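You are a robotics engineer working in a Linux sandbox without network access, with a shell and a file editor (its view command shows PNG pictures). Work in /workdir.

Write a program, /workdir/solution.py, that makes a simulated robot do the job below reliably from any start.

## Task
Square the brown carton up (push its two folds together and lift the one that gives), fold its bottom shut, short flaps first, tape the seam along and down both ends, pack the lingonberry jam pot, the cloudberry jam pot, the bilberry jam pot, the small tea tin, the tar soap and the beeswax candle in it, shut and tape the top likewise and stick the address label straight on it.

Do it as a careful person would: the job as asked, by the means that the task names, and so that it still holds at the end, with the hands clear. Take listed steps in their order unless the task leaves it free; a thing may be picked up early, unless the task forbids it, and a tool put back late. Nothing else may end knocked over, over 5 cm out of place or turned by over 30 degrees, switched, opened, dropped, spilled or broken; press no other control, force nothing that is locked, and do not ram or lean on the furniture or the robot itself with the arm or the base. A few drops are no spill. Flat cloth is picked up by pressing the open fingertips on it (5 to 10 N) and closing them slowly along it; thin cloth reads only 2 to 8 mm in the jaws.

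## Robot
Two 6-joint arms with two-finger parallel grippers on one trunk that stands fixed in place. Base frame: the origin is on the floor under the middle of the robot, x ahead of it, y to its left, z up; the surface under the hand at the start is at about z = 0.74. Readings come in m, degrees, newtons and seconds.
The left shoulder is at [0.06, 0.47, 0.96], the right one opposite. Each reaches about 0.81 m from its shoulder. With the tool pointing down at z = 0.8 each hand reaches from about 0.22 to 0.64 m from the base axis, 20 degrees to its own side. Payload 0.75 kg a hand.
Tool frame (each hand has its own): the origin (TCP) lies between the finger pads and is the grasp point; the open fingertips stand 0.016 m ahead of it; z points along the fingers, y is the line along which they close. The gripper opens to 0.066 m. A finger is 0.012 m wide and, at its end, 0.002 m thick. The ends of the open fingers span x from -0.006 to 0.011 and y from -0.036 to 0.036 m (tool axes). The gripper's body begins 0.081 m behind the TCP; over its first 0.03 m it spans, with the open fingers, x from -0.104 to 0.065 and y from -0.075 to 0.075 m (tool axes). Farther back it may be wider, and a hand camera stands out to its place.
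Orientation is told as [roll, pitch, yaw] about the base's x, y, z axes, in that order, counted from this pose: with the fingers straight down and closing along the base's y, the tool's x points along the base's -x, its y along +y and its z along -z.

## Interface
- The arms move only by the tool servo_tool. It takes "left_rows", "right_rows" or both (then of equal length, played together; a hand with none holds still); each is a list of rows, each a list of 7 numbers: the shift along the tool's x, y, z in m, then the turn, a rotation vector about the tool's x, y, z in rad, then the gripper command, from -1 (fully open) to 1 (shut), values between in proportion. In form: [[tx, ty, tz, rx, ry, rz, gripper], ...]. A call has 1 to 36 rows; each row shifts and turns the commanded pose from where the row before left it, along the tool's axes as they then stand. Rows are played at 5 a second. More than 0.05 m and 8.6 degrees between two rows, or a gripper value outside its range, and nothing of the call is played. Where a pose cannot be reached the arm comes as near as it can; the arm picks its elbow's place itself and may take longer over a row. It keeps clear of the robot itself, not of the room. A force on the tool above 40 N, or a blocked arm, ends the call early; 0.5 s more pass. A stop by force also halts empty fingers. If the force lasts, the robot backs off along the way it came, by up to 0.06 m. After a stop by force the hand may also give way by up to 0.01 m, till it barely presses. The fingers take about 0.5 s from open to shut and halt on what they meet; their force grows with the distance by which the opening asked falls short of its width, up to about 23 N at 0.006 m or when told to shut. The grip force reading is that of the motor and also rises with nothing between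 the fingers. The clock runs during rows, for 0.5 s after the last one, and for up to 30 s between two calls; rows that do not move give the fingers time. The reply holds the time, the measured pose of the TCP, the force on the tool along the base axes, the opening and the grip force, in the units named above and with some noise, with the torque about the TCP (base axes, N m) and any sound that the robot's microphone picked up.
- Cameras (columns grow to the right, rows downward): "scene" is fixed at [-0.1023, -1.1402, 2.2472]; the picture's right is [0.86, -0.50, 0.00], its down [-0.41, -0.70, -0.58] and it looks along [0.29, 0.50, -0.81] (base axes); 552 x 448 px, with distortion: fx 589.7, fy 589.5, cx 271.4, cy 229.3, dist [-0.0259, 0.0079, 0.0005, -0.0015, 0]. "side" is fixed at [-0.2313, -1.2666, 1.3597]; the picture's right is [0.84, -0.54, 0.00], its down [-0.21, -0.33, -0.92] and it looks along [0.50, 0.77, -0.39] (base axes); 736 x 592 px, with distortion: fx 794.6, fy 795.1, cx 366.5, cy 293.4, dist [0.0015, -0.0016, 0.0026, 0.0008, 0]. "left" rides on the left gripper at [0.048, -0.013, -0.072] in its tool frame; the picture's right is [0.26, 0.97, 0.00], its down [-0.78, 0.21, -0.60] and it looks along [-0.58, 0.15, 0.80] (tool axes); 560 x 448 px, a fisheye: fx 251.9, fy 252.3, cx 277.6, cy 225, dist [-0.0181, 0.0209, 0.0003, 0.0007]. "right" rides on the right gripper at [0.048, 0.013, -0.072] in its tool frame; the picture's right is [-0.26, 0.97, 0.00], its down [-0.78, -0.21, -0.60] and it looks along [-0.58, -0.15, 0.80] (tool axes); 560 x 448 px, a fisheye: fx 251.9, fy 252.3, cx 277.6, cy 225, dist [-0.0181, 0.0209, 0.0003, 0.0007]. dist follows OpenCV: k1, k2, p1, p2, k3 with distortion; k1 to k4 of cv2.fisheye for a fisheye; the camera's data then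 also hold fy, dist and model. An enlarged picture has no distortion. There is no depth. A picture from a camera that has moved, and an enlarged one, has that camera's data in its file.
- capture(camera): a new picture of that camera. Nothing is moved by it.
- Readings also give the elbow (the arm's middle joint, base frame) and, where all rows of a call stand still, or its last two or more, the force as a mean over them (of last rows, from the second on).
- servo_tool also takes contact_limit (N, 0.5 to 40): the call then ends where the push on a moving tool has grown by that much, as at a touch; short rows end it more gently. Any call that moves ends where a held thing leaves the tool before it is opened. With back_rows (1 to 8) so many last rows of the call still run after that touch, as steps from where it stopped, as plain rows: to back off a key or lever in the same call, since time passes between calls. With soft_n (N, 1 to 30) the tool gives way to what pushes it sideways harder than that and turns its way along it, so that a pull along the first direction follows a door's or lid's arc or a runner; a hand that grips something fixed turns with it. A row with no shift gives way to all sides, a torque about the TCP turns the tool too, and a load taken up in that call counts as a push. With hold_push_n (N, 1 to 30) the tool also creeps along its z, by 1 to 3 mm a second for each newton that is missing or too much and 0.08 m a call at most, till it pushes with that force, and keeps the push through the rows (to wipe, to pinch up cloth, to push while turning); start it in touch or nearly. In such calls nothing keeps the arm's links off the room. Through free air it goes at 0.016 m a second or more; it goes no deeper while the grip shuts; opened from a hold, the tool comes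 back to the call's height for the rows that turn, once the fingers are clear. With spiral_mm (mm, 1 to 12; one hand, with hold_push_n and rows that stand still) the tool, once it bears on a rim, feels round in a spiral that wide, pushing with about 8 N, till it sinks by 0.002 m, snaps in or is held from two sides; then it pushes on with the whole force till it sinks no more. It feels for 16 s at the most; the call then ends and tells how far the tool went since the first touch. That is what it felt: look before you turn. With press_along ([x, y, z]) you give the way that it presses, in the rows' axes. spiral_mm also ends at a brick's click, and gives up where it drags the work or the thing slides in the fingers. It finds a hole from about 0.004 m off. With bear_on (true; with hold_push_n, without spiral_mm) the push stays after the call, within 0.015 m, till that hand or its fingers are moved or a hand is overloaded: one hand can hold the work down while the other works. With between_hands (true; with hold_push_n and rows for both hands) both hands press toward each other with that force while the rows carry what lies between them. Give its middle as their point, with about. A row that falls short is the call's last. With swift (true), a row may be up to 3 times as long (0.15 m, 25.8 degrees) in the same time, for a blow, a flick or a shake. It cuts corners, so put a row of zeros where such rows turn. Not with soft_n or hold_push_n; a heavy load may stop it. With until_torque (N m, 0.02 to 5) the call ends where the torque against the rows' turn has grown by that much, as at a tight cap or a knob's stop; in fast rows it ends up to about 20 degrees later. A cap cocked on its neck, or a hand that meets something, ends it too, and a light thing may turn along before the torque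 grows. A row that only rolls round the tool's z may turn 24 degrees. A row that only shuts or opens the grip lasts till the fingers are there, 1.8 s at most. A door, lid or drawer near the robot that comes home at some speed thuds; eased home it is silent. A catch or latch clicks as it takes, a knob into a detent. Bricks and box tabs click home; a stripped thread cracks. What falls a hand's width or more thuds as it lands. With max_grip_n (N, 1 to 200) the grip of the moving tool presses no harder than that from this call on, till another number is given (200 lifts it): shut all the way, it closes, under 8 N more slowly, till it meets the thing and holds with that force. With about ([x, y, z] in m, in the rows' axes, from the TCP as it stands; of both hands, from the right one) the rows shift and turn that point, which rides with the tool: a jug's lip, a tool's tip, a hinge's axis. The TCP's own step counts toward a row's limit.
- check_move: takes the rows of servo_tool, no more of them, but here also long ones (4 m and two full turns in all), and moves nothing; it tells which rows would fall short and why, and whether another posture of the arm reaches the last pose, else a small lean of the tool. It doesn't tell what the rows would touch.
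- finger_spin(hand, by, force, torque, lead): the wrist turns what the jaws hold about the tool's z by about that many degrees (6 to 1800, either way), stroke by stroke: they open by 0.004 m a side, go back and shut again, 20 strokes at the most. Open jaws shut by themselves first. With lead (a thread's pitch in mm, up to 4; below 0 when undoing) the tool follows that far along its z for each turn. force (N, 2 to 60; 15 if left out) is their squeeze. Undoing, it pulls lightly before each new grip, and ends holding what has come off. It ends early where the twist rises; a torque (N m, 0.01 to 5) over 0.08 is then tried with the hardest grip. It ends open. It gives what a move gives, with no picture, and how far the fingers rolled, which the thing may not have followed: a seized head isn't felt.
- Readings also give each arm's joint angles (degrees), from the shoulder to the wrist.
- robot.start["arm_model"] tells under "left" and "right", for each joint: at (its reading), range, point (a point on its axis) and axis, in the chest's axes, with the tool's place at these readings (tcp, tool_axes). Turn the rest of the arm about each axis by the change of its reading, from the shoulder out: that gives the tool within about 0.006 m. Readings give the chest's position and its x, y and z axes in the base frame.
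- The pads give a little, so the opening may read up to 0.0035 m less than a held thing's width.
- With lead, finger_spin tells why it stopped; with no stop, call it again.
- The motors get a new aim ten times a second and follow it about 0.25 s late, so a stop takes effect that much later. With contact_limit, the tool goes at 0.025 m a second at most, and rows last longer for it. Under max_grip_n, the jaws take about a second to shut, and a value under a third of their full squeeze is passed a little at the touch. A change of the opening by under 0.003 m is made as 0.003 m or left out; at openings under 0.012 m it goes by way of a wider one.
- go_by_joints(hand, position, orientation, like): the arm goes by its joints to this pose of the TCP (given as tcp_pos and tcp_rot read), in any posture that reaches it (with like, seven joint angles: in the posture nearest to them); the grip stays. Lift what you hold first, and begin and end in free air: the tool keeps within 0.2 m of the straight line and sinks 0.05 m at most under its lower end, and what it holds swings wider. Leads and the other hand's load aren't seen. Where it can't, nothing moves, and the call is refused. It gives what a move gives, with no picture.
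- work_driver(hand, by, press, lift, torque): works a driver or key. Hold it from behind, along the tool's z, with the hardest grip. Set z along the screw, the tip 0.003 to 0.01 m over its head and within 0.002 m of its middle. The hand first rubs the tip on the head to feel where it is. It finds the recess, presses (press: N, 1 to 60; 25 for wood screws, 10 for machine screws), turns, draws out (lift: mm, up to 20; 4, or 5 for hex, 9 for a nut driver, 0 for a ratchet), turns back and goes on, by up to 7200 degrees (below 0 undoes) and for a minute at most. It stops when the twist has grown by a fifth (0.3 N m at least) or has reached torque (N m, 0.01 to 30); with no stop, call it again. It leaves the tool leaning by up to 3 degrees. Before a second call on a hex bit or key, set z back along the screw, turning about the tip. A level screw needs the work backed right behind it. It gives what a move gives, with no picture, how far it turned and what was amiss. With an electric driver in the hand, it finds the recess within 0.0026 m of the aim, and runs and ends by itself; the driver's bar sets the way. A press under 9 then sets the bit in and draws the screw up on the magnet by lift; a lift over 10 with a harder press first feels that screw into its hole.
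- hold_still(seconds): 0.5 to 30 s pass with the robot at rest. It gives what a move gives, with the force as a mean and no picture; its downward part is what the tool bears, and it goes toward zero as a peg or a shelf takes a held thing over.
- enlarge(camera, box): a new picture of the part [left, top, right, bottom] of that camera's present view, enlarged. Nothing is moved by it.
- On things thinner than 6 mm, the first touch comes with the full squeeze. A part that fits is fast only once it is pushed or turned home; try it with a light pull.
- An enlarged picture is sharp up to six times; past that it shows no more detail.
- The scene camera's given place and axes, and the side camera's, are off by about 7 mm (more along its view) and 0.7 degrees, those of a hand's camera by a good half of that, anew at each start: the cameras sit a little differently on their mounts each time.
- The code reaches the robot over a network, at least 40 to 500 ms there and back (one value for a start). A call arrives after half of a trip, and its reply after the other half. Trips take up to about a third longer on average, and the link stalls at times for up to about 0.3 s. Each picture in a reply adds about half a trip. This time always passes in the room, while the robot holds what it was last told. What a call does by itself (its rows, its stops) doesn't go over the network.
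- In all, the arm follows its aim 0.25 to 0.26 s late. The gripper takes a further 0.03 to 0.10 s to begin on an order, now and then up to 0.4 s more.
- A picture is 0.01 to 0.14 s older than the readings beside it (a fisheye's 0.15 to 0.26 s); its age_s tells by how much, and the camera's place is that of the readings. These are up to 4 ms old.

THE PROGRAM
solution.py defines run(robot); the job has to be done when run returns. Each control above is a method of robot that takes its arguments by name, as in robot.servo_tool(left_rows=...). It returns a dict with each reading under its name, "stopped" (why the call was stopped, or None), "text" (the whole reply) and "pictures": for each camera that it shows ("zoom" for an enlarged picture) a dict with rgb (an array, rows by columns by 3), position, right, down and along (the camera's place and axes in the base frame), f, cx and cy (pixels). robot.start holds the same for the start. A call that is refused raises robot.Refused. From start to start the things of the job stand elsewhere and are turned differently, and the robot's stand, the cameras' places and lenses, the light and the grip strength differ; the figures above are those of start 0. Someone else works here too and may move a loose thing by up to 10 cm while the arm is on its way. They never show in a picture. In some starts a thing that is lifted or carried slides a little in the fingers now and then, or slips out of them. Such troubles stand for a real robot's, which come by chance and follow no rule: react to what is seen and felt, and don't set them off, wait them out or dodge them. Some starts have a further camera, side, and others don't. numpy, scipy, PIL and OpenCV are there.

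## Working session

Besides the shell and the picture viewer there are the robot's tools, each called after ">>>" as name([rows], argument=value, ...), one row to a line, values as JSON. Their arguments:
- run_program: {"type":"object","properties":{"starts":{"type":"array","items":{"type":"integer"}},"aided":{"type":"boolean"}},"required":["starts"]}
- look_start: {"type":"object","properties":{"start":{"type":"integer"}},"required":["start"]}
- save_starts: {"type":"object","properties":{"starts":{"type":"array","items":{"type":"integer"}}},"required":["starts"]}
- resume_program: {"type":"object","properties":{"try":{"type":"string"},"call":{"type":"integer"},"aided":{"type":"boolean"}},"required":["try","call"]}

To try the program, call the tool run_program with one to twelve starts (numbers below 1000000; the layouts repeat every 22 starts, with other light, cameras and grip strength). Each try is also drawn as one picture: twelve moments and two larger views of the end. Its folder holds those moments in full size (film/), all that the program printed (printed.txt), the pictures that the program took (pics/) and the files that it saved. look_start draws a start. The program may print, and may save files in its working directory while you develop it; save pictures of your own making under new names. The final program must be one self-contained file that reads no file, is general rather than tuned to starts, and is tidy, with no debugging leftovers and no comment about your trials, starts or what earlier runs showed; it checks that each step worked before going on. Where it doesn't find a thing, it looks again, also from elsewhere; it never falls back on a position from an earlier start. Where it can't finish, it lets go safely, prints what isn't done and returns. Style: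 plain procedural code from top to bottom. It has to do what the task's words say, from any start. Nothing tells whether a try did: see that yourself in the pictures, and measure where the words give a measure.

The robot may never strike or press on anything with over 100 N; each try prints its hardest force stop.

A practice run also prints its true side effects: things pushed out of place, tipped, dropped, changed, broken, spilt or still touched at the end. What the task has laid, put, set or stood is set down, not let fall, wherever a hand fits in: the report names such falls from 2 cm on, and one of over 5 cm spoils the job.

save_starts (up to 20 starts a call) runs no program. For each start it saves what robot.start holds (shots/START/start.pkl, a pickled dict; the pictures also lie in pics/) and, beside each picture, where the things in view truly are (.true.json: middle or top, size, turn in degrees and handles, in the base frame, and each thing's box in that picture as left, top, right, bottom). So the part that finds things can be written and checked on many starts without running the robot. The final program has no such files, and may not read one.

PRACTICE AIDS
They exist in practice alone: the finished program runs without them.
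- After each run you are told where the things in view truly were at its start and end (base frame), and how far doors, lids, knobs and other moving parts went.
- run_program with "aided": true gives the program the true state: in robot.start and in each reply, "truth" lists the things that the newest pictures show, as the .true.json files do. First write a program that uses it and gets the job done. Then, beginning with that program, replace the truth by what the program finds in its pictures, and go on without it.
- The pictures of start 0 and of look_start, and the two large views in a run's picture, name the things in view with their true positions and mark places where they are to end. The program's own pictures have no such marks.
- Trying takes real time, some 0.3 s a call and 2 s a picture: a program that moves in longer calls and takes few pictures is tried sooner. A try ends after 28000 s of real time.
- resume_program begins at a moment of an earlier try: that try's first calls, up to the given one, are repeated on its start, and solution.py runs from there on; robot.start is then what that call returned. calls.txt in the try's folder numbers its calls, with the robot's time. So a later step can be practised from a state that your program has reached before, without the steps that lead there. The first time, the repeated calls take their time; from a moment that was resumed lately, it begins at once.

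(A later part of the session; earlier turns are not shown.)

```bash
cd /workdir; cat src/c_goods.py
```

```text
# ---------------------------------------------------------------- handling the goods

GOODS = {  # height, width in the fingers and colour
    'lingonberry jam pot': (0.063, 0.048, 'red'), 'cloudberry jam pot': (0.063, 0.048, 'orange'),
    'bilberry jam pot': (0.063, 0.048, 'purple'), 'small tea tin': (0.068, 0.05, 'green'),
    'tar soap': (0.026, 0.044, 'card'), 'beeswax candle': (0.058, 0.042, 'yellow')}
SOAP = 'tar soap'
CANS = [name for name in GOODS if name != SOAP]


def hand_outline(opening):
    """Points on the hand, in the tool's axes."""
    points = []
    for z, x0, x1, y in ((0.016, -0.005, 0.009, 0.003), (-0.005, -0.011, 0.015, 0.012), (-0.026, -0.018, 0.022, 0.021),
                         (-0.047, -0.025, 0.028, 0.029)):
        points += [(x, s * (y + opening / 2), z) for x in (x0, x1) for s in (-1, 1)]
    points += [(x, y, z) for x in (-0.035, 0.027) for y in np.linspace(-0.075, 0.075, 5) for z in (-0.068, -0.1)]
    for x, z in ((0.065, -0.066), (0.065, -0.088), (-0.064, -0.113), (-0.102, -0.096), (-0.112, -0.13)):
        points += [(x, y, z) for y in (-0.023, 0.023)]
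    points += [(x, y, z) for x, y in ((0.032, 0), (-0.032, 0), (0, 0.032), (0, -0.032)) for z in (-0.13, -0.17, -0.21)]
    return np.array(points)


HAND_OUTLINE = {OPEN: hand_outline(0.066), SHUT: hand_outline(0)}


def block(centre, az, length, width, rounding, height):
    """An upright block: half its length and width, grown by rounding."""
    return vec(centre[0], centre[1], az, length, width, rounding, TABLE + height)


def lies(name):
    return name == SOAP or name in S['toppled']


def good_block(name):
    centre, az = S['goods'][name]
    height, width, _ = GOODS[name]
    if lies(name):
        return block(centre, az, 0.033, width / 2, 0, min(height, width))
    return block(centre, 0, 0, 0, width / 2, height)


def fixtures():
    """The gun, the label on its feeder, the robot's stand and the leaning sheet."""
    (gun, gun_az), (label, label_az), (sheet, sheet_az) = S['gun'], S['label'], S['sheet']
    blocks = [block(gun + 0.033 * heading(gun_az), 0, 0, 0, 0.056, 0.058), block(gun, gun_az, 0.155, 0.04, 0, 0.05),
              block(label + 0.026 * heading(label_az), label_az, 0.06, 0.06, 0, 0.076),
              block(label, label_az, 0.057, 0.038, 0, 0.076), block(vec(-0.13, 0), 0, 0.3, 0.7, 0, 0.093)]
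    return blocks + [block(sheet + (0.2 + 0.5 * h) * heading(sheet_az), sheet_az, 0.2, 0.22, 0, h + 0.04)
                     for h in np.arange(0, 0.3, 0.04)]


def obstacles(but=None):
    """All that stands on the table; the carton comes last."""
    blocks = fixtures() + [good_block(name) for name in S['goods'] if name != but]
    if 'box' in S:
        return blocks + [block(*S['box'], LONG + 0.005, SHORT + 0.005, 0, S['crease'] + FLAP)]
    (O, az), angle = S['carton'], math.radians(S['wall angle'])
    return blocks + [block(O + 0.075 * math.cos(angle) * heading(az), az, 0.107 + 0.075 * abs(math.cos(angle)), 0.123, 0, 0.009 + 0.15 * math.sin(angle))]


def clearance(points, blocks):
    """How far each point is from the nearest block."""
    B = np.array(blocks)
    d = points[:, None, :2] - B[:, :2]
    cos, sin = np.cos(np.radians(B[:, 2])), np.sin(np.radians(B[:, 2]))
    u, v = np.abs(d[..., 0] * cos + d[..., 1] * sin) - B[:, 3], np.abs(d[..., 1] * cos - d[..., 0] * sin) - B[:, 4]
    flat = np.hypot(np.maximum(u, 0), np.maximum(v, 0)) + np.minimum(np.maximum(u, v), 0) - B[:, 5]
    return np.maximum(flat, points[:, None, 2] - B[:, 6]).min(axis=1)


def room_for(pose, blocks):
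    return clearance(HAND_OUTLINE[SHUT if SHUT in pose[2:] else OPEN] @ pose[1].T + pose[0], blocks).min()


def grasps(hand, name, centre, az, tilt, hold, slack=0):
    """The ways to grip a good at a place and at the height hold, best first. On one that lies, the jaws may be askew by slack."""
    blocks, found = obstacles(but=name), []
    turns = [(a, 0) for a in range(-180, 180, 15)]
    if lies(name) and az is not None:
        turns = [(az + half + askew, askew) for half in (0, 180) for askew in range(-slack, slack + 1, 8)]
    for a, askew in turns:
        pose = (centre + hold * Z, pointing(a, 90 - tilt))
        easy = min(max(ease(reach, q) for q in qs) for reach, qs in (postures(hand, *raised(pose, h)) for h in (0, 0.07)))
        room = room_for(pose, blocks) if easy > 2 else 0
        if room > 0.007:
            found.append((min(room, 0.035) + 0.0005 * (min(easy, 25) - abs(askew)), pose))
    return sorted(found, key=lambda g: -g[0])


def carry_path(name, first, last):
    """The lowest clear way from one grasp to another."""
    blocks = obstacles(but=name)
    for height in (0.04, 0.07, 0.125, 0.23):
        path = [raised(first, height), *between(raised(first, height), raised(last, height), 24)]
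        feet = np.array([p * vec(1, 1, 0) + (TABLE + height - 0.005) * Z for p, R in path[1:-1]])
        if clearance(feet, blocks).min() > 0.045 and min(room_for(pose, blocks) for pose in path[3:-3]) > 0.02:
            break
    return [first, path[0], path[12], path[-1], last]


def plan_shift(name, spots, usable=lambda centre, az: True):
    """A hand and a path that take a good to the first of the spots that will do."""
    centre, az = S['goods'][name]
    hold = 0.023 if name == SOAP else 0.031 if lies(name) else GOODS[name][0] - 0.012
    holds = {tilt: hold - tilt / 9000 for tilt in (0, 15, 30, 45, 60)}
    picks = {(h, t): grasps(h, name, centre, az, t, holds[t], 24 if name == SOAP else 8)[:4] for t in holds for h in HANDS}
    for spot in spots:
        plans = []
        for (hand, tilt), options in picks.items():
            puts = grasps(hand, name, spot, None, tilt, holds[tilt]) if options else []
            plans += [(min(a[0], b[0]) + 0.2 * max(a[0], b[0]) - 0.0003 * tilt - 0.001 * steps_for(a[1], b[1], 1, 20), hand, a[1], b[1])
                      for a in options for b in puts]
        for _, hand, first, last in sorted(plans, key=lambda plan: -plan[0])[:25]:
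            if usable(spot, azimuth(last[1][:, 1]) - 90):
                path = carry_path(name, first, last)
                if best_posture(hand, [hover(first), *path, hover(last)])[0] > 1:
                    return hand, path
    return None


def hover(grasp, distance=0.17):
    """The pose from which the hand comes down to a grasp."""
    p, R = grasp[:2]
    return p + distance * unit(Z - R[:, 2]), R, OPEN


def park(hand):
    """Take a hand out of the other one's way."""
    pose = (SHOULDER[hand] + vec(0.3, -0.15 if hand == 'left' else 0.0, 0.1), STRAIGHT_DOWN, OPEN)
    if np.linalg.norm(tool(hand)[0] - pose[0]) > 0.03:
        travel(hand, pose)


def holding(hand, name):
    return 0.02 < gap(hand) < GOODS[name][1] + 0.007


def back_off(hand, name):
    """Open the hand, draw it back from a good and see where that stands."""
    pose = S['aim'][hand]
    set_grip(hand, OPEN, rest=3)
    go(hand, hover(pose, 0.09))
    seen = find_good(hand, name)
    go(hand, hover(pose))
    if not seen:
        find_goods()


def pick_up(hand, name, path):
    """Look at a good from close by and grip it. Gives the pose in which it is held, if it is."""
    park('left' if hand == 'right' else 'right')
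    (before, before_az), (p, R) = S['goods'][name], path[0]
    travel(hand, hover(path[0]), *path)
    go(hand, hover(path[0], 0.09))
    if not find_good(hand, name):
        go(hand, hover(path[0]))
        find_goods()
        return None
    centre, az = S['goods'][name]
    pose = (p + centre - before, turn(Z, wrap(az - before_az, 180) * lies(name)) @ R)
    go(hand, hover(pose, 0.04))
    trim(hand)
    if go(hand, pose, speed=0.08) and tool(hand)[0][2] < pose[0][2] + 0.009:
        set_grip(hand, SHUT, rest=5)
        if holding(hand, name):
            return pose
    back_off(hand, name)
    return None


def carry(hand, name, grasp, path):
    """Carry a gripped good along a path. Tells whether it got there; if not, it is on the table again."""
    S['bias'][hand][2] += 0.012  # a rising hand falls well short
    if go(hand, path[0], speed=0.1) and holding(hand, name):
        trim(hand, gain=0.4)
        if go(hand, *path[1:], speed=0.14) and holding(hand, name):
            return True
    if holding(hand, name):
        shift(hand, 0.03 * Z)
        go(hand, raised(grasp, tool(hand)[0][2] - grasp[0][2]), raised(grasp, 0.02), speed=0.1)
        trim(hand)
        go(hand, grasp, speed=0.05)
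    else:
        go(hand, (*raised(grasp, max(0.03, tool(hand)[0][2] - grasp[0][2])), OPEN), rest=10)
        reset_aim(hand, grasp, S['told'][hand])
    back_off(hand, name)
    return False


def shift_good(name, plan):
    """Try to set a good down at another spot on the table."""
    hand, path = plan
    grasp, put = pick_up(hand, name, path), path[-1]
    if grasp and carry(hand, name, grasp, [*path[1:-1], raised(put, 0.02)]):
        trim(hand)
        go(hand, put, speed=0.05)
        S['goods'][name] = (put[0] * vec(1, 1, 0) + TABLE * Z, azimuth(put[1][:, 1]) - 90)
        back_off(hand, name)


def free_spots(name, keep_out=()):
    """The places on the table where a good could stand with room for the fingers."""
    spots = S['table']
    spots = spots[(spots[:, 0] > spots[:, 0].min() + 0.015) & (spots[:, 1] > spots[:, 1].min() + 0.03)]
    spots = spots[clearance(spots, obstacles(but=name)) > 0.052]
    return spots[clearance(spots, keep_out) > 0.028] if len(keep_out) else spots


def work_area():
    """What the hands and the carton sweep over till the box is packed."""
    (O, az), (P, pop_az), (W, box_az) = S['carton'], S['pop place'], S['box place']
    start, goal, askew = O + 0.075 * heading(az), P + 0.075 * heading(pop_az), wrap(az - pop_az)
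    margin = np.interp(abs(askew), [7, 30], [0.01, 0.04])
    zones = [block(start + s * (goal - start), az, 0.19, 0.13, 0, 1) for s in np.linspace(0.2, 1, 5)]
    zones += [block(goal, pop_az + s * askew, 0.18, 0.123, margin, 1) for s in np.linspace(0, 1, 6)]
    return zones + [block(P + 0.055 * heading(pop_az), pop_az, 0.325, 0.1, 0, 1),
                    block(P - 0.2 * heading(pop_az + 90), pop_az, 0.1, 0.2, 0, 1),
                    block(W - 0.05 * heading(box_az + 90), box_az, 0.095, 0.34, 0, 1),
                    block(W - 0.07 * heading(box_az + 90), box_az, LONG + 0.05, SHORT + 0.12, 0, 1)]


def clear_work_area():
    for _ in range(14):
        zones = work_area()
        blocking = [name for name, (centre, _) in S['goods'].items() if clearance(centre[None], zones)[0] < 0.018]
        if not blocking:
            return
        for name in sorted(blocking, key=lambda n: -S['goods'][n][0][1]):
            spots = free_spots(name, zones + [block(*obstacles()[-1][:2][None], S['carton'][1], 0.182, 0.123, 0.07, 1)])
            room = np.minimum(clearance(spots, obstacles(but=name)), 0.08)
            out_of_reach = np.linalg.norm((spots - SHOULDER['right'])[:, :2], axis=1) > 0.58
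            order = np.argsort(0.4 * np.linalg.norm(spots - S['goods'][name][0], axis=1) - 4 * room + 0.3 * out_of_reach)
            plan = plan_shift(name, spots[np.r_[order[:9:3], order[20::70]]])
            if plan:
                shift_good(name, plan)
                break
        else:
            break
    raise GiveUp('the goods could not be moved out of the way')


# ---------------------------------------------------------------- packing

SLOTS = dict(zip(GOODS, ((1, -1), (-1, -1), (1, 1), (-1, 1), (0, 1), (0, -1))))  # along and across the box


def plan_packing(name, centre, az):
    """The right hand's path that takes a good into its slot. The hand rolls to reach into the corners."""
    c, box_az = S['box']
    e, f = axes_of(box_az)
    along, across = SLOTS[name]
    tilt, hold = (28, 0.03) if lies(name) else (12, GOODS[name][0] - 0.003)  # the lean lifts the hand's camera over the flaps
    level = pointing(box_az + 90 * across, 90 - tilt)
    R = turn(f, -20 * along) @ level
    slot = c + 0.048 * along * e + 0.034 * across * f + (0.022 + 0.94 * hold if along else 0.013 + hold) * Z
    entry = slot * vec(1, 1, 0) - 0.008 * across * f - 0.008 * along * e + (TABLE + LOW + FLAP + 0.025 + hold) * Z
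    for _, first in grasps('right', name, centre, az, tilt, hold)[:8]:
        top = hover(first, (entry[2] - first[0][2]) * 0.98)[:2]
        a0 = azimuth(first[1][:, 1]) - 90
        for swing in sorted(wrap(box_az + 90 * across - a0) + vec(0, -360, 360), key=abs)[:2]:
            way = [(top[0] + s * (entry - top[0]), pointing(a0 + s * swing, 90 - tilt)) for s in (0.25, 0.5, 0.75, 1)]
            path = [first, raised(first, 0.03), top, *way, (entry, R), (entry * vec(1, 1, 0) + (slot[2] + 0.03) * Z, R), (slot, R)]
            if best_posture('right', path)[0] > 1:
                return path
    return None


def pack_good(name, path):
    grasp = pick_up('right', name, path)
    if grasp and carry('right', name, grasp, [raised(grasp, 0.03), *path[2:-2]]):
        trim('right', free=Z)
        go('right', path[-2], speed=0.1)
        trim('right')
        go('right', path[-1], speed=0.05)
        set_grip('right', grip_for(GOODS[name][1] + 0.01), rest=3)
        peek(LOW)
        go('right', path[-2], raised(path[-3], 0.02), speed=0.1)
        del S['goods'][name]
        find_box(['right'])


def pack():
    bring_box(*S['packing place'])
    for name in GOODS:
        for _ in range(7):
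            if name not in S['goods']:
                break
            path = plan_packing(name, *S['goods'][name])
            if path:
                pack_good(name, path)
                continue
            spots = free_spots(name, [block(*S['box'], LONG + 0.05, SHORT + 0.08, 0, 1)])
            spots = spots[np.argsort(np.linalg.norm(spots[:, :2] - vec(0.36, -0.01), axis=1))[:360:9]]
            plan = plan_shift(name, spots, lambda centre, az: plan_packing(name, centre, az) is not None)
            if plan:
                shift_good(name, plan)
        if name in S['goods']:
            raise GiveUp(f'the {name} is not packed')


def choose_places():
    """Where the carton is popped open and where the box stands: in both arms' reach and clear of what must stay."""
    edge, gun_y = S['table'][:, 0].min() - 0.035, S['gun'][0][1]
    fixed, y = fixtures(), max(-0.18, gun_y + 0.38)
    far_edge = np.array([(0.123, s, TABLE) for s in np.arange(-0.27, 0.23, 0.02)])
    for x in np.arange(np.clip(S['carton'][0][0], edge + 0.12, max(0.4, edge + 0.12)), 0.305, -0.005):
        if clearance(far_edge + vec(x, y, 0), fixed).min() > 0.025:
            break
    S['pop place'] = (vec(x, y, TABLE), -87.0)
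    for x in np.arange(max(0.37, edge + 0.112), edge + 0.11, -0.01):
        if clearance(vec(x + 0.14, -0.125, TABLE)[None], fixed)[0] > 0.05:
            break
    S['box place'] = (vec(x, -0.115, TABLE), -5.0)
    S['packing place'] = (vec(max(0.37, x), -0.25, TABLE), -2.0)
```

```bash
cd /workdir; cat src/d_carton.py
```

```text
# ---------------------------------------------------------------- squaring the carton up

LONG, SHORT, FLAP = 0.107, 0.0765, 0.075  # half length, half width, a flap's depth
GYRATION = 0.115  # the flat carton's mean radius, for its friction on the table
FOLDING_Y = -0.14  # farther left, the right arm cannot fold the carton over
HIGH, LOW = 0.172, 0.099  # the upper creases over the table: standing on open flaps, standing on its bottom


def tip_at(point, R, grip=OPEN):
    return point - 0.016 * R[:, 2], R, grip


def tip(hand):
    p, R = tool(hand)
    return p + 0.016 * R[:, 2]


def lift_off(hand, by=0.1):
    shift(hand, by * Z)


def feel(hand, pose, direction, first, last):
    """Step from a pose along a direction till the hand lags. Tells how far to aim for a bare touch."""
    lags = []
    for distance in np.arange(first, last, 0.004):
        if not go(hand, (pose[0] + distance * direction, *pose[1:]), speed=0.05):
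            return (tool(hand)[0] - pose[0]) @ direction
        lags.append((S['aim'][hand][0] - tool(hand)[0]) @ direction)
        if lags[-1] > lags[0] + 0.004:
            break
    return distance - lags[-1] + lags[0]


def touch_down(hand, pose):
    """Lower the fingertips till something stops them. Tells how far above the pose that is."""
    go(hand, raised(pose, 0.027))
    trim(hand)
    return -feel(hand, pose, -Z, -0.012, 0.017)


def edge_pushes():
    """Straight pushes with both open fingertips on an edge of the flat carton: their start, way and end, and the
    shift and turn that they give it, all in the carton's own axes."""
    for side, (depth, half) in zip((0, 90, 180, 270), 2 * [(0.187, 0.123), (0.128, 0.182)]):
        for offset in np.linspace(0.06 - half, half - 0.06, 5):
            for skew in (-20, -10, 0, 10, 20):
                way, across = axes_of(side + 180 + skew)
                start = depth * heading(side) + offset * heading(side + 90) - (0.016 + 0.0007 * abs(skew)) * way
                middle, az = 0 * Z, 0.0
                for length in np.arange(0.02, 0.29, 0.005):
                    for point in (start + length * way + 0.036 * s * across for s in (-1, 1)):
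                        out, along = axes_of(side + az)
                        into, arm = max(0, depth - (point - middle) @ out), (point - middle) @ along
                        middle = middle - out * into * GYRATION ** 2 / (GYRATION ** 2 + arm ** 2)
                        az += math.degrees(into * arm / (GYRATION ** 2 + arm ** 2))
                    if abs((start + length * way - middle) @ along) > half - 0.04:
                        break
                    yield start, side + 180 + skew, start + length * way, middle, az


def flat_outline(middle, az):
    ring = [(s, t) for s in np.linspace(-1, 1, 13) for t in np.linspace(-1, 1, 9) if max(abs(s), abs(t)) == 1]
    return middle + np.array(ring) * (0.182, 0.123) @ np.array(axes_of(az))


def misplacement(middle, az):
    P, pop_az = S['pop place']
    d = middle - 0.075 * heading(az) - P
    return math.sqrt(2.5 * d[0] ** 2 + d[1] ** 2 + (0.0035 * wrap(az - pop_az)) ** 2)


def best_push():
    """The hand's path for the push that brings the flat carton nearest to where it is popped open."""
    O, az = S['carton']
    middle, T, blocks = O + 0.075 * heading(az), turn(Z, az), obstacles()[:-1]
    least = min(0.012, clearance(flat_outline(middle, az), blocks).min() - 0.002)
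    rated = [(misplacement(middle + T @ by, az + swing) + 0.05 * np.linalg.norm(end - start), start, way, end, by, swing)
             for start, way, end, by, swing in edge_pushes()]
    for cost, start, way, end, by, swing in sorted(rated, key=lambda push: push[0]):
        if cost > misplacement(middle, az):
            return None
        if min(clearance(flat_outline(middle + s * T @ by, az + s * swing), blocks).min() for s in (0.5, 1)) < least:
            continue
        for pitch, flip in ((90, 0), (90, 180), (75, 0), (75, 180), (62, 0), (62, 180)):
            R = pointing(az + way + flip, pitch)
            path = [tip_at(middle + T @ point, R) for point in (start + 0.1 * Z, start, end)]
            swept = path + between(path[1], path[2], 6)
            if min(room_for(pose, blocks) for pose in swept) > 0.012 and best_posture('right', path)[0] > 1:
                return path, (middle + T @ by - 0.075 * heading(az + swing), az + swing)
    return None


def place_carton():
    """Push the flat carton to where both hands reach its folds."""
    for _ in range(10):
        find_carton()
        O, az = S['carton']
        miss = misplacement(O + 0.075 * heading(az), az)
        push = best_push() if miss > 0.024 else None
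        if push is None:
            break
        (above, first, last), S['carton'] = push
        travel('right', above, first, last)
        level = touch_down('right', first) + 0.004
        level = level if level > -0.007 else 0.005  # beyond the table's edge there is nothing to feel
        go('right', raised(first, level + 0.015), raised(first, level), speed=0.08)
        for _ in range(2):
            if go('right', raised(last, level), speed=0.07):
                trim('right')
        go('right', (last[0] + 0.015 * unit(first[0] - last[0]) + 0.02 * Z, last[1]), raised(last, 0.12))
    if miss > 0.05:
        raise GiveUp('the carton could not be brought within reach')


def pop_open(height):
    """Push the two folds together and lift the right one till the carton gives.

    It gives only where the fingertips' corners meet the folds near their creases."""
    O, az = S['carton']
    ex, R = heading(az), pointing(az + 180, 77)
    stop, start = tip_at(O - 0.122 * ex, pointing(az, 55, 90), SHUT), tip_at(O + 0.277 * ex, R, 0.5)
    travel('left', raised(stop, 0.1), stop, tip_at(O - 0.13 * ex, pointing(az, 44)))
    go('left', raised(stop, touch_down('left', stop) - 0.007))
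    travel('right', raised(start, 0.1), start, *[fold_pose(O, az, angle, 0) for angle in (20, 90, 135)])
    level = touch_down('right', start) + height
    go('right', raised(start, level + 0.02), raised(start, level), speed=0.05)

    def toward(length, rise):
        foot = O + ((tip('left') - O) @ ex) * ex + ((tip('left') - O) @ heading(az + 90) * 0.5) * heading(az + 90)
        return tip_at(foot + level * Z + length * sloping(ex, rise), R, 0.5)

    def span():
        return np.linalg.norm(tip('right') - tip('left'))

    go('right', toward(0.337, 0), speed=0.05)
    flat = span()
    for length, rise in ((0.337, 11), (0.327, 12), (0.318, 12), (0.31, 12)) if flat > 0.352 else ():
        if not go('right', toward(length, rise), speed=0.05, rest=3):
            break
        if span() < flat - 0.004:
            go('right', toward(0.312, 17), speed=0.04, rest=8)
            break
    S['carton'], S['wall angle'] = (O + ((tip('left') - O) @ ex + 0.108) * ex, az), 11
    go('right', toward(0.35, 9), toward(0.39, 6), speed=0.05)
    shift('left', 0.03 * Z - 0.02 * ex, 0.09 * Z - 0.04 * ex)
    lift_off('right')


def fold_pose(O, az, angle, squeeze):
    """The right fingers' sides on the free fold, with the side walls at an angle to the table."""
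    ex = heading(az)
    R = pointing(az + 180, 90 + np.interp(angle, [12, 50, 70, 90, 125, 150], [-13, 4, 15, 38, 38, 25]))
    touch = vec(-0.009, 0, 0) - np.interp(angle, [55, 85], [0.02, 0]) * vec(0.32, 0, 1)
    return O + 0.106 * ex + 0.005 * Z + (0.15 - squeeze) * sloping(ex, angle) - R @ touch, R, OPEN


def fold_over():
    """Fold the walls well past square, so that they spring back to it."""
    O, az = S['carton']
    ex = heading(az)
    stop = tip_at(O - 0.116 * ex, pointing(az, 44))
    travel('left', raised(stop, 0.08), stop)
    stop = raised(stop, touch_down('left', stop))
    if O[1] > FOLDING_Y + 0.012:
        go('left', stop)
        stop = (stop[0] + (O[1] - FOLDING_Y + 0.01) * ex, *stop[1:])
        go('left', stop, speed=0.06)
        O = O + ((tip('left') - O) @ ex + 0.108) * ex
    go('left', raised(stop, -0.006))
    first = max(17, S['wall angle'] + 3)
    start = fold_pose(O, az, first, 0)
    travel('right', (start[0] + 0.04 * ex + 0.08 * Z, *start[1:]), *[fold_pose(O, az, angle, 0) for angle in (first, 90, 135)])
    go('right', (start[0] + 0.03 * ex + 0.01 * Z, *start[1:]))
    trim('right')
    feel('right', start, -ex, -0.012, 0.04)
    O = O + ((tool('right')[0] - start[0]) @ ex - 0.002) * ex
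    stop = tip('left')
    for angle in [a for a in (24, 32, 42, 52, 62, 72, 82) if a > first + 3]:
        trim('right', gain=0.7)
        O, stop = O + ((tip('left') - stop) @ ex) * ex, tip('left')
        go('right', fold_pose(O, az, angle - 4, 0), fold_pose(O, az, angle, 0), speed=0.06)
    S['carton'], S['wall angle'], S['bias']['right'] = (O, az), 90, S['bias']['right'] * 0.3
    go('right', fold_pose(O, az, 90, 0.01), fold_pose(O, az, 94, 0.016), speed=0.06)
    shift('left', 0.05 * Z - 0.03 * ex, 0.13 * Z - 0.09 * ex, 0.18 * Z - 0.16 * ex)
    S['bias']['right'] = np.zeros(6)
    go('right', *[fold_pose(O, az, a, 0.014) for a in range(95, 121, 5)],
       *[fold_pose(O, az, a, 0.01) for a in (125, 130, 135, 138)], speed=0.06, rest=25)
    peek_carton()
    go('right', *[fold_pose(O, az, a, 0.002) for a in range(135, 80, -10)], speed=0.07, rest=0)
    shift('right', 0.02 * (Z + ex), 0.08 * (Z + ex))


def square_up():
    """Pop the carton open and fold it over till its walls rest about square."""
    for height in (0.007, 0.004, 0.009, 0.002, 0.006, 0.011):
        place_carton()
        pop_open(height)
        find_tube()
        if S['wall angle'] > 7:
            break
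        park('left')
    else:
        raise GiveUp('the carton does not give')
    for _ in range(3):
        fold_over()
        find_tube()
        if S['wall angle'] > 72:
            return
    raise GiveUp('the carton does not stay square')


def lift_tube(c, box_az):
    """Pinch the upper wall of the lying tube through its bottom end and stand the tube bottom up."""
    O, az = S['carton']
    ex, ey = axes_of(az)
    pinch = (O + 0.153 * sloping(ex, S['wall angle']) + 0.007 * Z - 0.052 * ey, pointing(az + 90, 13, 90))
    before = (pinch[0] - 0.105 * ey + 0.006 * Z, pointing(az + 90, 15, 90), OPEN)
    put = (c - SHORT * heading(box_az + 90) + (HIGH + 0.003) * Z, pointing(box_az))
    carry = [raised(pinch, 0.11), (put[0] + vec(0.05, -0.05, 0.1), pointing(az + 90, 90, 90)), raised(put, 0.04)]
    travel('right', raised(before, 0.08), before, pinch, *carry, put)
    go('right', before)
    trim('right')
    go('right', pinch, speed=0.08)
    go('right', (*raised(pinch, 0.012), SHUT), speed=0.02, rest=3)
    held = go('right', *carry, speed=0.1, rate=30)
    if held:
        trim('right', free=Z)
        go('right', raised(put, -0.004), speed=0.04)
    set_grip('right', -0.2)
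    lift_off('right', 0.14)
    S['box'], S['crease'] = (c, box_az), HIGH


def stand_up():
    for _ in range(3):
        lift_tube(*S['box place'])
        try:
            return find_box(**ALL_OPEN)
        except GiveUp:
            del S['box']
            find_tube()
    raise GiveUp('the carton does not stand')


# ---------------------------------------------------------------- shutting the flaps

LOWER_TIP, UPPER_TIP, UNDER_TIP = vec(0.002, 0.036, 0.016), vec(0.002, -0.035, 0.016), vec(-0.004, 0, 0.016)


def on_flap(crease, inward, angle, r):
    """The point r from the crease on the outside of a flap that is folded in by angle."""
    return crease + r * sloping(inward, 90 - angle) + 0.002 * np.sin(np.radians(angle)) * sloping(inward, 180 - angle)


def far_flap_pose(crease, inward, angle, lift):
    """The lower finger draws the far short flap toward the robot."""
    R = pointing(azimuth(-inward), np.interp(angle, [60, 105], [36, 64]), 90)
    point = on_flap(crease, inward, angle, np.interp(angle, [25, 55], [FLAP, 0.058]))
    return point - np.interp(angle, [15, 50], [0.018, 0]) * sloping(inward, 13) + lift * Z - R @ LOWER_TIP, R, OPEN


def near_flap_pose(crease, inward, angle, lift):
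    """The lower finger's back lies on the near short flap's edge."""
    pitch = np.interp(angle, [45, 75, 100], [13, 30, 42])
    R = turn(inward, np.interp(angle, [30, 70], [0, 16])) @ pointing(azimuth(inward), pitch, 90)
    over = 0.032 * sloping(inward, 22 - pitch)
    return on_flap(crease, inward, angle, FLAP) + over + lift * Z - R @ LOWER_TIP, R, OPEN


def short_flaps_pose(height, along, up, pitch):
    """The lower finger's back keeps the near short flap down while the upper fingertip presses the far one."""
    c, az = S['box']
    e, f = axes_of(az)
    R = turn(e, 16) @ pointing(az, pitch, 90)
    return c + along * e + 0.005 * f + (height - 0.004 + up) * Z - R @ UPPER_TIP, R, OPEN


def long_flap_pose(crease, inward, angle, lift, over, yaw=0):
    """The shut fingers lie on a long flap's edge and reach over it."""
    d, pitch = turn(Z, yaw) @ inward, np.interp(angle, [55, 90], [5, 26])
    R = pointing(azimuth(d), pitch, 180)
    over = over / (d @ inward) * sloping(d, 18 - pitch)
    return on_flap(crease, inward, angle, FLAP) + over + lift * Z - R @ UNDER_TIP, R, SHUT


def lid_pose(height, along, over, lift):
    """The left fingertips press the shut flaps, over beyond the seam."""
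    c, az = S['box']
    R = pointing(az - 80, np.interp(lift, [0, 0.04], [25, 21]), 180)
    return c + along * heading(az) + over * heading(az - 80) + (height + lift) * Z - R @ UNDER_TIP, R, SHUT


def hold_lid(height, along, over):
    go('left', lid_pose(height, along, over, -0.008), speed=0.05, rest=0)
    press_down('left', 16, 0 * Z, rest=7, bear_on=True)


def move_hold(height, along, over):
    let_up('left')
    go('left', lid_pose(height, along, over, 0.04), lid_pose(height, along, over, 0.012))
    hold_lid(height, along, over)


def splay_long_flaps(height):
    """Bend the long flaps a little outward, so that the short ones pass between them."""
    c, az = S['box']
    R = pointing(az + 90)
    for side in (1, -1):
        out = side * heading(az + 90)
        path = [tip_at(c + across * out + (height + up) * Z, R, SHUT) for across, up in (
            (0.03, 0.14), (0.03, 0.055), (SHORT + 0.012, 0.055), (0.03, 0.055), (0.03, 0.14))]
        if side > 0:
            travel('right', *path)
        go('right', path[1])
        trim('right')
        go('right', path[2], speed=0.05, rest=5)
        go('right', path[3], rest=0)
    go('right', path[4])


def short_crease(height, end):
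    c, az = S['box']
    e, f = axes_of(az)
    return c + end * LONG * e + 0.012 * f + (height - 0.004) * Z, -end * e


def crease_short_flap(height, end):
    """Fold a short flap right in, so that it springs back only half way."""
    steps = [(0, 0.06), (0, 0.015)] + [(a, np.interp(a, [30, 60], [-0.013, -0.007])) for a in range(0, 101, 10)]
    steps += [(80, 0.005), (60, 0.02), (55, 0.12)]
    path = [(far_flap_pose if end > 0 else near_flap_pose)(*short_crease(height, end), *step) for step in steps]
    travel('right', *path)
    go('right', path[1])
    go('right', *path[2:-3], speed=0.04)
    go('right', *path[-3:], speed=0.08)


def left_flap_path(height):
    """The left fingers fold their long flap by its edge and let it spring back."""
    c, az = S['box']
    e, f = axes_of(az)
    steps = [(0, 0.06), (0, 0.02)] + [(a, -0.009) for a in (2, 12, 22, 33, 45, 55, 65, 75, 83)] + [(72, 0.02), (58, 0.04), (45, 0.055)]
    return [long_flap_pose(c + SHORT * f + 0.078 * e + height * Z, -f, a, lift, np.interp(a, [2, 22, 33], [0.02, 0.027, 0.025]),
                           np.interp(a, [45, 90], [4, 10])) for a, lift in steps]


def press_left_flap(height):
    """The left fingertips press their flap flat, short of the seam."""
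    c, az = S['box']
    e, f = axes_of(az)
    crease, R = c + SHORT * f + 0.072 * e + height * Z, pointing(az - 80, 32, 180)
    path = [(on_flap(crease, -f, a, 0.045) + lift * Z - R @ UNDER_TIP, R, SHUT)
            for a, lift in ((44, 0.07), (44, 0.022), (44, 0), (52, -0.003), (61, -0.005), (70, -0.007), (80, -0.009), (90, -0.012))]
    go('left', *path[:2], speed=0.1)
    trim('left')
    go('left', *path[2:], speed=0.05)


def begin_left_flap(height):
    """The right hand holds both short flaps down till the left long flap leans over them.

    The left fingers press on that flap's edge all the while, which also keeps the box from sliding."""
    f, long_path = heading(S['box'][1] + 90), left_flap_path(height)
    travel('left', (long_path[0][0] + 0.08 * f, *long_path[0][1:]), *long_path)
    path = [short_flaps_pose(height, *step) for step in (
        (0.036, 0.17, 30), (0.036, 0.12, 30), (0.052, 0.078, 32), (0.062, 0.05, 35), (0.064, 0.03, 42),
        (0.065, 0.012, 50), (0.062, -0.004, 56), (0.058, -0.016, 58))]
    away = [(path[-1][0] + up * Z - aside * f, *path[-1][1:]) for up, aside in ((0.07, 0.008), (0.15, 0.03), (0.22, 0.15))]
    travel('right', *path, *away)
    move(left=long_path[:2], right=path[1:2], speed=0.1)
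    trim('left')
    trim('right')
    go('left', long_path[2], speed=0.04)
    go('right', *path[2:], speed=0.04)
    peek(height)
    go('left', *long_path[3:6], speed=0.03, rest=3)
    peek(height)
    go('right', away[0], speed=0.06, rest=0)
    go('right', *away[1:], rest=0)


def fold_long_flaps(height):
    """Fold the left flap the rest of the way, then the right one, and hand both over to the left fingertips."""
    path = left_flap_path(height)
    go('left', *path[6:11], speed=0.05, rest=3)
    go('left', *path[11:], speed=0.08)
    find_box(['right'], 0.04, left=45)
    press_left_flap(height)
    peek(height)
    c, az = S['box']
    e, f = axes_of(az)
    steps = [(0, 0.06), (0, 0.015)] + [(a, -0.007) for a in range(0, 81, 10)] + [(88, -0.002)]
    path = [long_flap_pose(c - SHORT * f + 0.012 * e + height * Z, f, a, lift, 0.025) for a, lift in steps]
    travel('right', (path[0][0] - 0.04 * f, *path[0][1:]), *path)
    go('right', *path[:2])
    trim('right')
    go('right', *path[2:], speed=0.04)
    press_down('right', 7, 0 * Z, rest=6)
    peek(height)
    go('left', *[lid_pose(height, *step) for step in ((0.072, -0.035, 0.045), (-0.065, -0.04, 0.045), (-0.065, 0.02, 0.035), (-0.065, 0.02, 0.015))])
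    hold_lid(height, -0.065, 0.02)
    let_up('right')
    shift('right', 0.06 * Z - 0.1 * f)


def shut_flaps():
    """Fold the short flaps, then the long ones. The left hand is left holding them down."""
    height = S['crease']
    for _ in range(4):
        bring_box(*S['box place'])
        for name, end in 2 * (('far', 1), ('near', -1)):
            if S['flaps'][name] < 40:
                crease_short_flap(height, end)
                find_box(['right'], **{name: 55})
        begin_left_flap(height)
        find_box(['right'], 0.04, far=85, near=85, left=35)
        if S['flaps']['left'] > 21 and min(S['flaps']['far'], S['flaps']['near']) > 66:
            fold_long_flaps(height)
            find_box(['right'], 0.04, **ALL_SHUT)
            if min(S['flaps'].values()) > 75:
                return
        let_up('left', 0.1)
        shift('left', 0.04 * Z + 0.08 * heading(S['box'][1] + 90))
        find_box(far=55, near=55, left=0, right=0)
    raise GiveUp('the flaps could not be shut')
```

```bash
cd /workdir; cat src/e_tape.py src/f_flip.py
```

```text
# ---------------------------------------------------------------- taping

GUN_GRIP, GUN_ROLLER = vec(-0.054, -0.0175, -0.008), vec(0.1455, -0.0535, -0.031)  # in the gun's axes, from its middle
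GUN_HEIGHT = 0.029
GUN_IN_HAND = pointing(0, 52, 180)  # the gun swivels in the fingers till its handle rests on the gripper


def gun_grasp(pitch, twist=0):
    middle, az = S['gun']
    return middle + GUN_HEIGHT * Z + turn(Z, az) @ GUN_GRIP, pointing(az + twist, pitch, 180)


def easiest_gun_path(pitch, extra=()):
    """The way down to the gun's handle, turned as little as the wrist allows."""
    paths = [[raised(gun_grasp(pitch, t), h) for h in (0.16, 0.08, 0)] for t in (0, -2, 2, -4, 4, -6, 6, -8, 8)]
    return max(paths, key=lambda path: min(best_posture('right', path)[0], 1))


def holding_gun():
    return S['grip']['right'] == SHUT and 0.014 < gap('right') < 0.03


def take_gun():
    """Lift the gun by its handle. Should it slip out, it is taken anew and later put back where it lay first."""
    home = None
    for _ in range(6):
        path = easiest_gun_path(85)
        travel('right', (*path[0], OPEN), *path[1:])
        if not still_there('right', 'gun'):
            continue
        home, grasp = home or S['gun'], easiest_gun_path(85)[2]
        go('right', raised(grasp, 0.05))
        trim('right')
        if go('right', grasp, speed=0.08):
            set_grip('right', SHUT, rest=5)
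        if holding_gun() and go('right', raised(grasp, 0.1), speed=0.05, rest=0):
            go('right', raised(grasp, 0.24), speed=0.1)
        if holding_gun():
            S['gun'], S['gun in hand'] = home, True
            return
        go('right', (*raised(grasp, 0.16), OPEN), rest=5)
    raise GiveUp('the tape gun could not be taken')


def swing_gun(pose):
    """Carry the gun to a pose by turning the wrist's joints evenly, which keeps the gun hanging."""
    start, q0 = S['aim']['right'], joints('right')
    q1 = min(postures('right', *pose[:2])[1], key=lambda q: abs(q[4] - q0[4]))
    w0, w1 = (p - WRIST_TO_TCP * R[:, 2] for p, R, *_ in (start, pose))
    ways = []
    for s in np.linspace(0.1, 1, 10):
        w, q = w0 + s * (w1 - w0), q0 + s * (q1 - q0)
        R = pose_of('right', np.r_[postures('right', w - WRIST_TO_TCP * Z, STRAIGHT_DOWN)[1][0][:3], q[3:]])[1]
        ways.append((w + WRIST_TO_TCP * R[:, 2], R))
    return go('right', *ways[:-1], pose, speed=0.15, rate=32)


def put_gun_back():
    path = easiest_gun_path(75)
    swing_gun(raised(path[2], 0.22))
    go('right', path[1], speed=0.08)
    trim('right', free=Z)
    go('right', raised(path[2], 0.01), speed=0.05)
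    set_grip('right', OPEN)
    lift_off('right', 0.15)
    S['gun in hand'] = False


def roller_pose(along, across, up, lean):
    """The hand's pose that has the roller's middle at a place over the seam, with the gun leaning back by lean."""
    c, az = S['box']
    e, f = axes_of(az)
    x, y = sloping(e, lean - 90), sloping(e, lean)
    G = turn(e, S['cant']) @ np.c_[x, y, np.cross(x, y)]
    roller = c + along * e + across * f + (S['crease'] + 0.002 + up) * Z
    return roller + G @ (GUN_GRIP - GUN_ROLLER), G @ GUN_IN_HAND


def roller_place():
    """Where the readings put the roller: along the seam, left of it and over the lid."""
    (p, R), (c, az) = tool('right'), S['box']
    return (p + R @ GUN_IN_HAND.T @ (GUN_ROLLER - GUN_GRIP) - c - (S['crease'] + 0.002) * Z) @ turn(Z, az)


def settle_gun(pose, times=2, speed=0.05):
    for _ in range(times):
        if go('right', pose, speed=speed, rate=20):
            trim('right')


def ripped():
    """How often tape was heard to come off the roll since the last asking."""
    count, S['heard'] = S['heard'].count('rip'), ''
    return count


def press_on_wall(side, left, up, lean, steps):
    """Push the roller against an end wall, left of the seam, and draw it to the right till the tape takes.

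    The gun gives in the fingers, so the push goes on for some steps after the hand has begun to lag."""
    e, lags, touched = heading(S['box'][1]), [], 0
    settle_gun(roller_pose(side * (LONG + 0.036), left, up, lean))
    peek_roller()
    ripped()
    for along in side * np.arange(LONG + 0.024, LONG - 0.05, -0.005):
        stopped = not go('right', roller_pose(along, left, up, lean), speed=0.03)
        if ripped():
            return True
        lags.append(side * (tool('right')[0] - S['aim']['right'][0]) @ e)
        touched += bool(touched or lags[-1] > min(lags) + 0.0035)
        if stopped or touched > steps or (not touched and side * along < LONG - 0.022):
            break
        trim('right', free=e, gain=0.6)
    peek_roller()
    for across in np.arange(left - 0.007, left - 0.07, -0.007) if touched and not stopped else ():
        stopped = not go('right', roller_pose(along, across, up, lean), speed=0.03)
        if ripped():
            return True
        if stopped:
            break
    peek_roller()
    go('right', roller_pose(side * (LONG + 0.036), roller_place()[1], up, lean), speed=0.05)
    return False


def tape_wall(side, left, lean):
    for farther, up, steps in ((0, -0.016, 5), (0.016, -0.01, 6), (0.016, -0.022, 6), (0.03, -0.014, 7), (0.03, -0.003, 7)):
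        if not holding_gun():
            break
        taken = press_on_wall(side, left + farther, up + 0.004 * (side < 0), lean, steps)
        peek_roller()
        log('wall', side, taken, lean, farther)
        if taken:
            return
    raise GiveUp('the tape does not take on an end wall')


def find_seam(along, left, push):
    """Press the roller on the lid, left of the seam, and draw it to the right till the tape takes; then centre it.

    Pressed and drawn to the left, the gun would swivel in the fingers."""
    f = heading(S['box'][1] + 90)
    for farther in (0, 0.02, 0.04):
        settle_gun(roller_pose(along, left + farther, 0.03, 10), times=1)
        ripped()
        press_down('right', push, 0 * Z, rest=10)
        peek_roller()
        for step in range(8 if holding_gun() else 0):
            if ripped():
                log('   top found', step, (roller_place() * 1000).round())
                return press_down('right', push, -(0.008 if step else 0.004) * f)
            press_down('right', push, -0.005 * f)
        let_up('right', 0.03)
    raise GiveUp('the tape does not take on the seam')


def roll_along(to, push):
    """Roll over the lid with a steady push till the tape has taken at to. Where it doesn't, seek the seam anew."""
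    e = heading(S['box'][1])
    for _ in range(5):
        press_down('right', push, 0 * Z, rest=6)
        along, left, level = roller_place()
        taken, up = along, level
        while along > taken - 0.032 and not (along < -0.085 and up < level - 0.007):
            press_down('right', push, -0.012 * e, speed=0.04)
            before, (along, across, up), count = along, roller_place(), ripped()
            log('   top at', (roller_place() * 1000).round(), count)
            taken, left = (along, across) if count else (taken, left)
            if taken < to:
                return
            if along > before - 0.004:
                break
            trim('right', free=e, gain=0.4)
        if taken < to + 0.012:
            return
        peek_roller()
        let_up('right', 0.03)
        find_seam(max(taken - 0.023, -0.096), left + 0.016, push)
        if roller_place()[0] < to:
            return
    raise GiveUp('the tape does not take all along the seam')


def cut_tape():
    """Tip the gun forward on the near wall till its blade cuts, and draw it away."""
    wall, across, up = roller_place()
    for off in (0.007, 0.001, -0.005):
        go('right', *[roller_pose(wall - off - out, across, up - 0.012, lean) for lean, out in ((45, 0), (32, 0), (24, 0.002), (16, 0.001))],
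           roller_pose(wall - 0.04, across, -0.03, 25), speed=0.04, rate=15)
        log('cut low', 'snap' in S['heard'])
        go('right', roller_pose(wall - 0.04, across, 0.07, 15), speed=0.06, rate=20)
        log('cut', 'snap' in S['heard'])
        if 'snap' in S['heard']:
            return
        go('right', roller_pose(wall - 0.04, across, up - 0.012, 45), speed=0.06, rate=20)
    raise GiveUp('the tape is not cut')


def tape_seam():
    """Tape up the far wall, along the seam and down the near wall, while the left hand keeps the flaps down."""
    height, f = S['crease'], heading(S['box'][1] + 90)
    take_gun()
    S['cant'] = 0
    swing_gun(roller_pose(0.06, -0.2, 0.08, 10))
    lean = next(a for a in range(8, 60) if postures('right', *roller_pose(LONG + 0.02, 0, -0.02, a))[0] < 0.563)
    go('right', roller_pose(LONG + 0.02, -0.04, 0.07, lean + 8))
    settle_gun(roller_pose(LONG + 0.036, 0.008, 0.04, lean + 6), times=1, speed=0.1)
    tape_wall(1, 0.008, lean)
    wall, across, _ = roller_place()
    log('wall at', wall - LONG, across)
    go('right', roller_pose(wall + 0.012, across, 0, 15), roller_pose(wall + 0.006, across, 0.034, 12), speed=0.04, rate=15)
    find_seam(0.087, across + 0.004, 4)
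    peek_roller()
    roll_along(0.028, 4)
    peek_roller()
    move_hold(height, -0.04, -0.052)
    roll_along(-0.086, 3)
    peek_roller()
    along, across, _ = roller_place()
    let_up('right', 0.045)
    move_hold(height, -0.015, 0.005)
    go('right', roller_pose(along - 0.03, across, 0.04, 10), speed=0.05)
    S['cant'] = -8  # keeps the wrist from straightening during the cut
    settle_gun(roller_pose(-LONG - 0.036, across + 0.012, 0.03, 61), times=1)
    tape_wall(-1, across + 0.012, 61)
    cut_tape()
    let_up('left', 0.08)
    shift('left', 0.05 * Z + 0.1 * f)
    go('right', roller_pose(-0.05, -0.2, 0.07, 10))
    put_gun_back()
    find_box(**ALL_SHUT)
    if max(S['flaps']['left'], S['flaps']['right']) < 65:
        raise GiveUp('the tape does not hold the flaps down')
# ---------------------------------------------------------------- turning the box over

def turn_over():
    """Squeeze the long walls between the fingertips of both hands and roll them by half a turn."""
    c, az = S['box']
    az, aside = np.clip(az, -8, 6), np.clip(c[1] - S['gun'][0][1] - 0.42, -0.03, 0.08)
    f = heading(az + 90)

    def pose(hand, out, shifted, angle):
        side = 1 if hand == 'left' else -1
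        R = turn(f, angle) @ pointing(az - 90 * side, 6 * np.cos(np.radians(angle)), 180)
        point = c + 0.117 * Z + shifted + side * (SHORT + 0.002 + out) * f
        return point - R @ vec(0.002, 0, 0.016), R, SHUT if hand == 'left' else OPEN

    def both(steps, trimmed=True, **options):
        done = move(*[[pose(h, outs[i], *rest) for outs, *rest in steps] for i, h in enumerate(HANDS)], **options)
        for hand in HANDS if done and trimmed else ():
            trim(hand, free=f if min(steps[-1][0]) < 0 else None, gain=0.8)
        return done

    squeeze, level, up = (-0.002, -0.022), 0 * Z, 0.1 * Z - aside * f
    down = up - 0.147 * Z
    for hand in HANDS:
        travel(hand, pose(hand, 0.05, 0.1 * Z, 0), pose(hand, 0, level, 0), *[pose(hand, 0, up, a) for a in (0, 90, 180, 205)])
    both([((0.02, 0.03), 0.03 * Z, 0), ((0.015, 0.02), level, 0)])
    both([((0.015, -0.008), level, 0)], trimmed=False, speed=0.03)
    both([(squeeze, level, 0)], speed=0.03)
    done = both([(squeeze, 0.1 * Z, 0)], speed=0.06) and both([(squeeze, up, 0)], speed=0.06)
    for angles in ((15, 30, 45), (60, 75, 90), (105, 120, 135), (150, 165, 180), (195, 205, 190, 180)):
        done = done and both([(squeeze, up, a) for a in angles], rate=30)
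        peek(0.15)
    done = done and both([(squeeze, down + 0.03 * Z, 180)], speed=0.06)
    done = done and both([(squeeze, down, 180)], trimmed=False, speed=0.04)
    for hand in HANDS:
        S['bias'][hand] = S['bias'][hand] * 0.5
    for out in (0.025 * f, 0.035 * f + 0.03 * Z, 0.02 * f + 0.14 * Z):
        move(*[[(S['aim'][h][0] + side * (out @ f) * f + out[2] * Z, S['aim'][h][1])] for h, side in zip(HANDS, (1, -1))],
             speed=0.08, rest=0)
    S['box'], S['crease'] = (c - aside * f, az), LOW
    find_box(**ALL_OPEN)


def slide_box(c, az):
    """Pinch the open box's right wall from above and slide the box to a place."""
    def pinch(centre, box_az):
        return centre - SHORT * heading(box_az + 90) + (S['crease'] + 0.003) * Z, pointing(box_az), OPEN

    first, last = pinch(*S['box']), pinch(c, az)
    travel('right', raised(first, 0.13), first, last)
    go('right', raised(first, 0.1))
    trim('right')
    go('right', first, speed=0.08)
    set_grip('right', SHUT)
    go('right', last[:2], speed=0.06, rate=20)
    trim('right', free=Z, gain=0.6)
    go('right', last[:2])
    set_grip('right', -0.2)
    lift_off('right', 0.13)
    S['box'] = (c, az)


def bring_box(c, az):
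    """Slide the open box till it is seen at a place."""
    for slack in (1, 1.4, 1.8, 2.5):
        if np.linalg.norm(S['box'][0] - c) < 0.015 * slack and abs(S['box'][1] - az) < 4 * slack:
            return
        park('left')
        slide_box(c, az)
        find_box()
    raise GiveUp('the box could not be slid into place')
```

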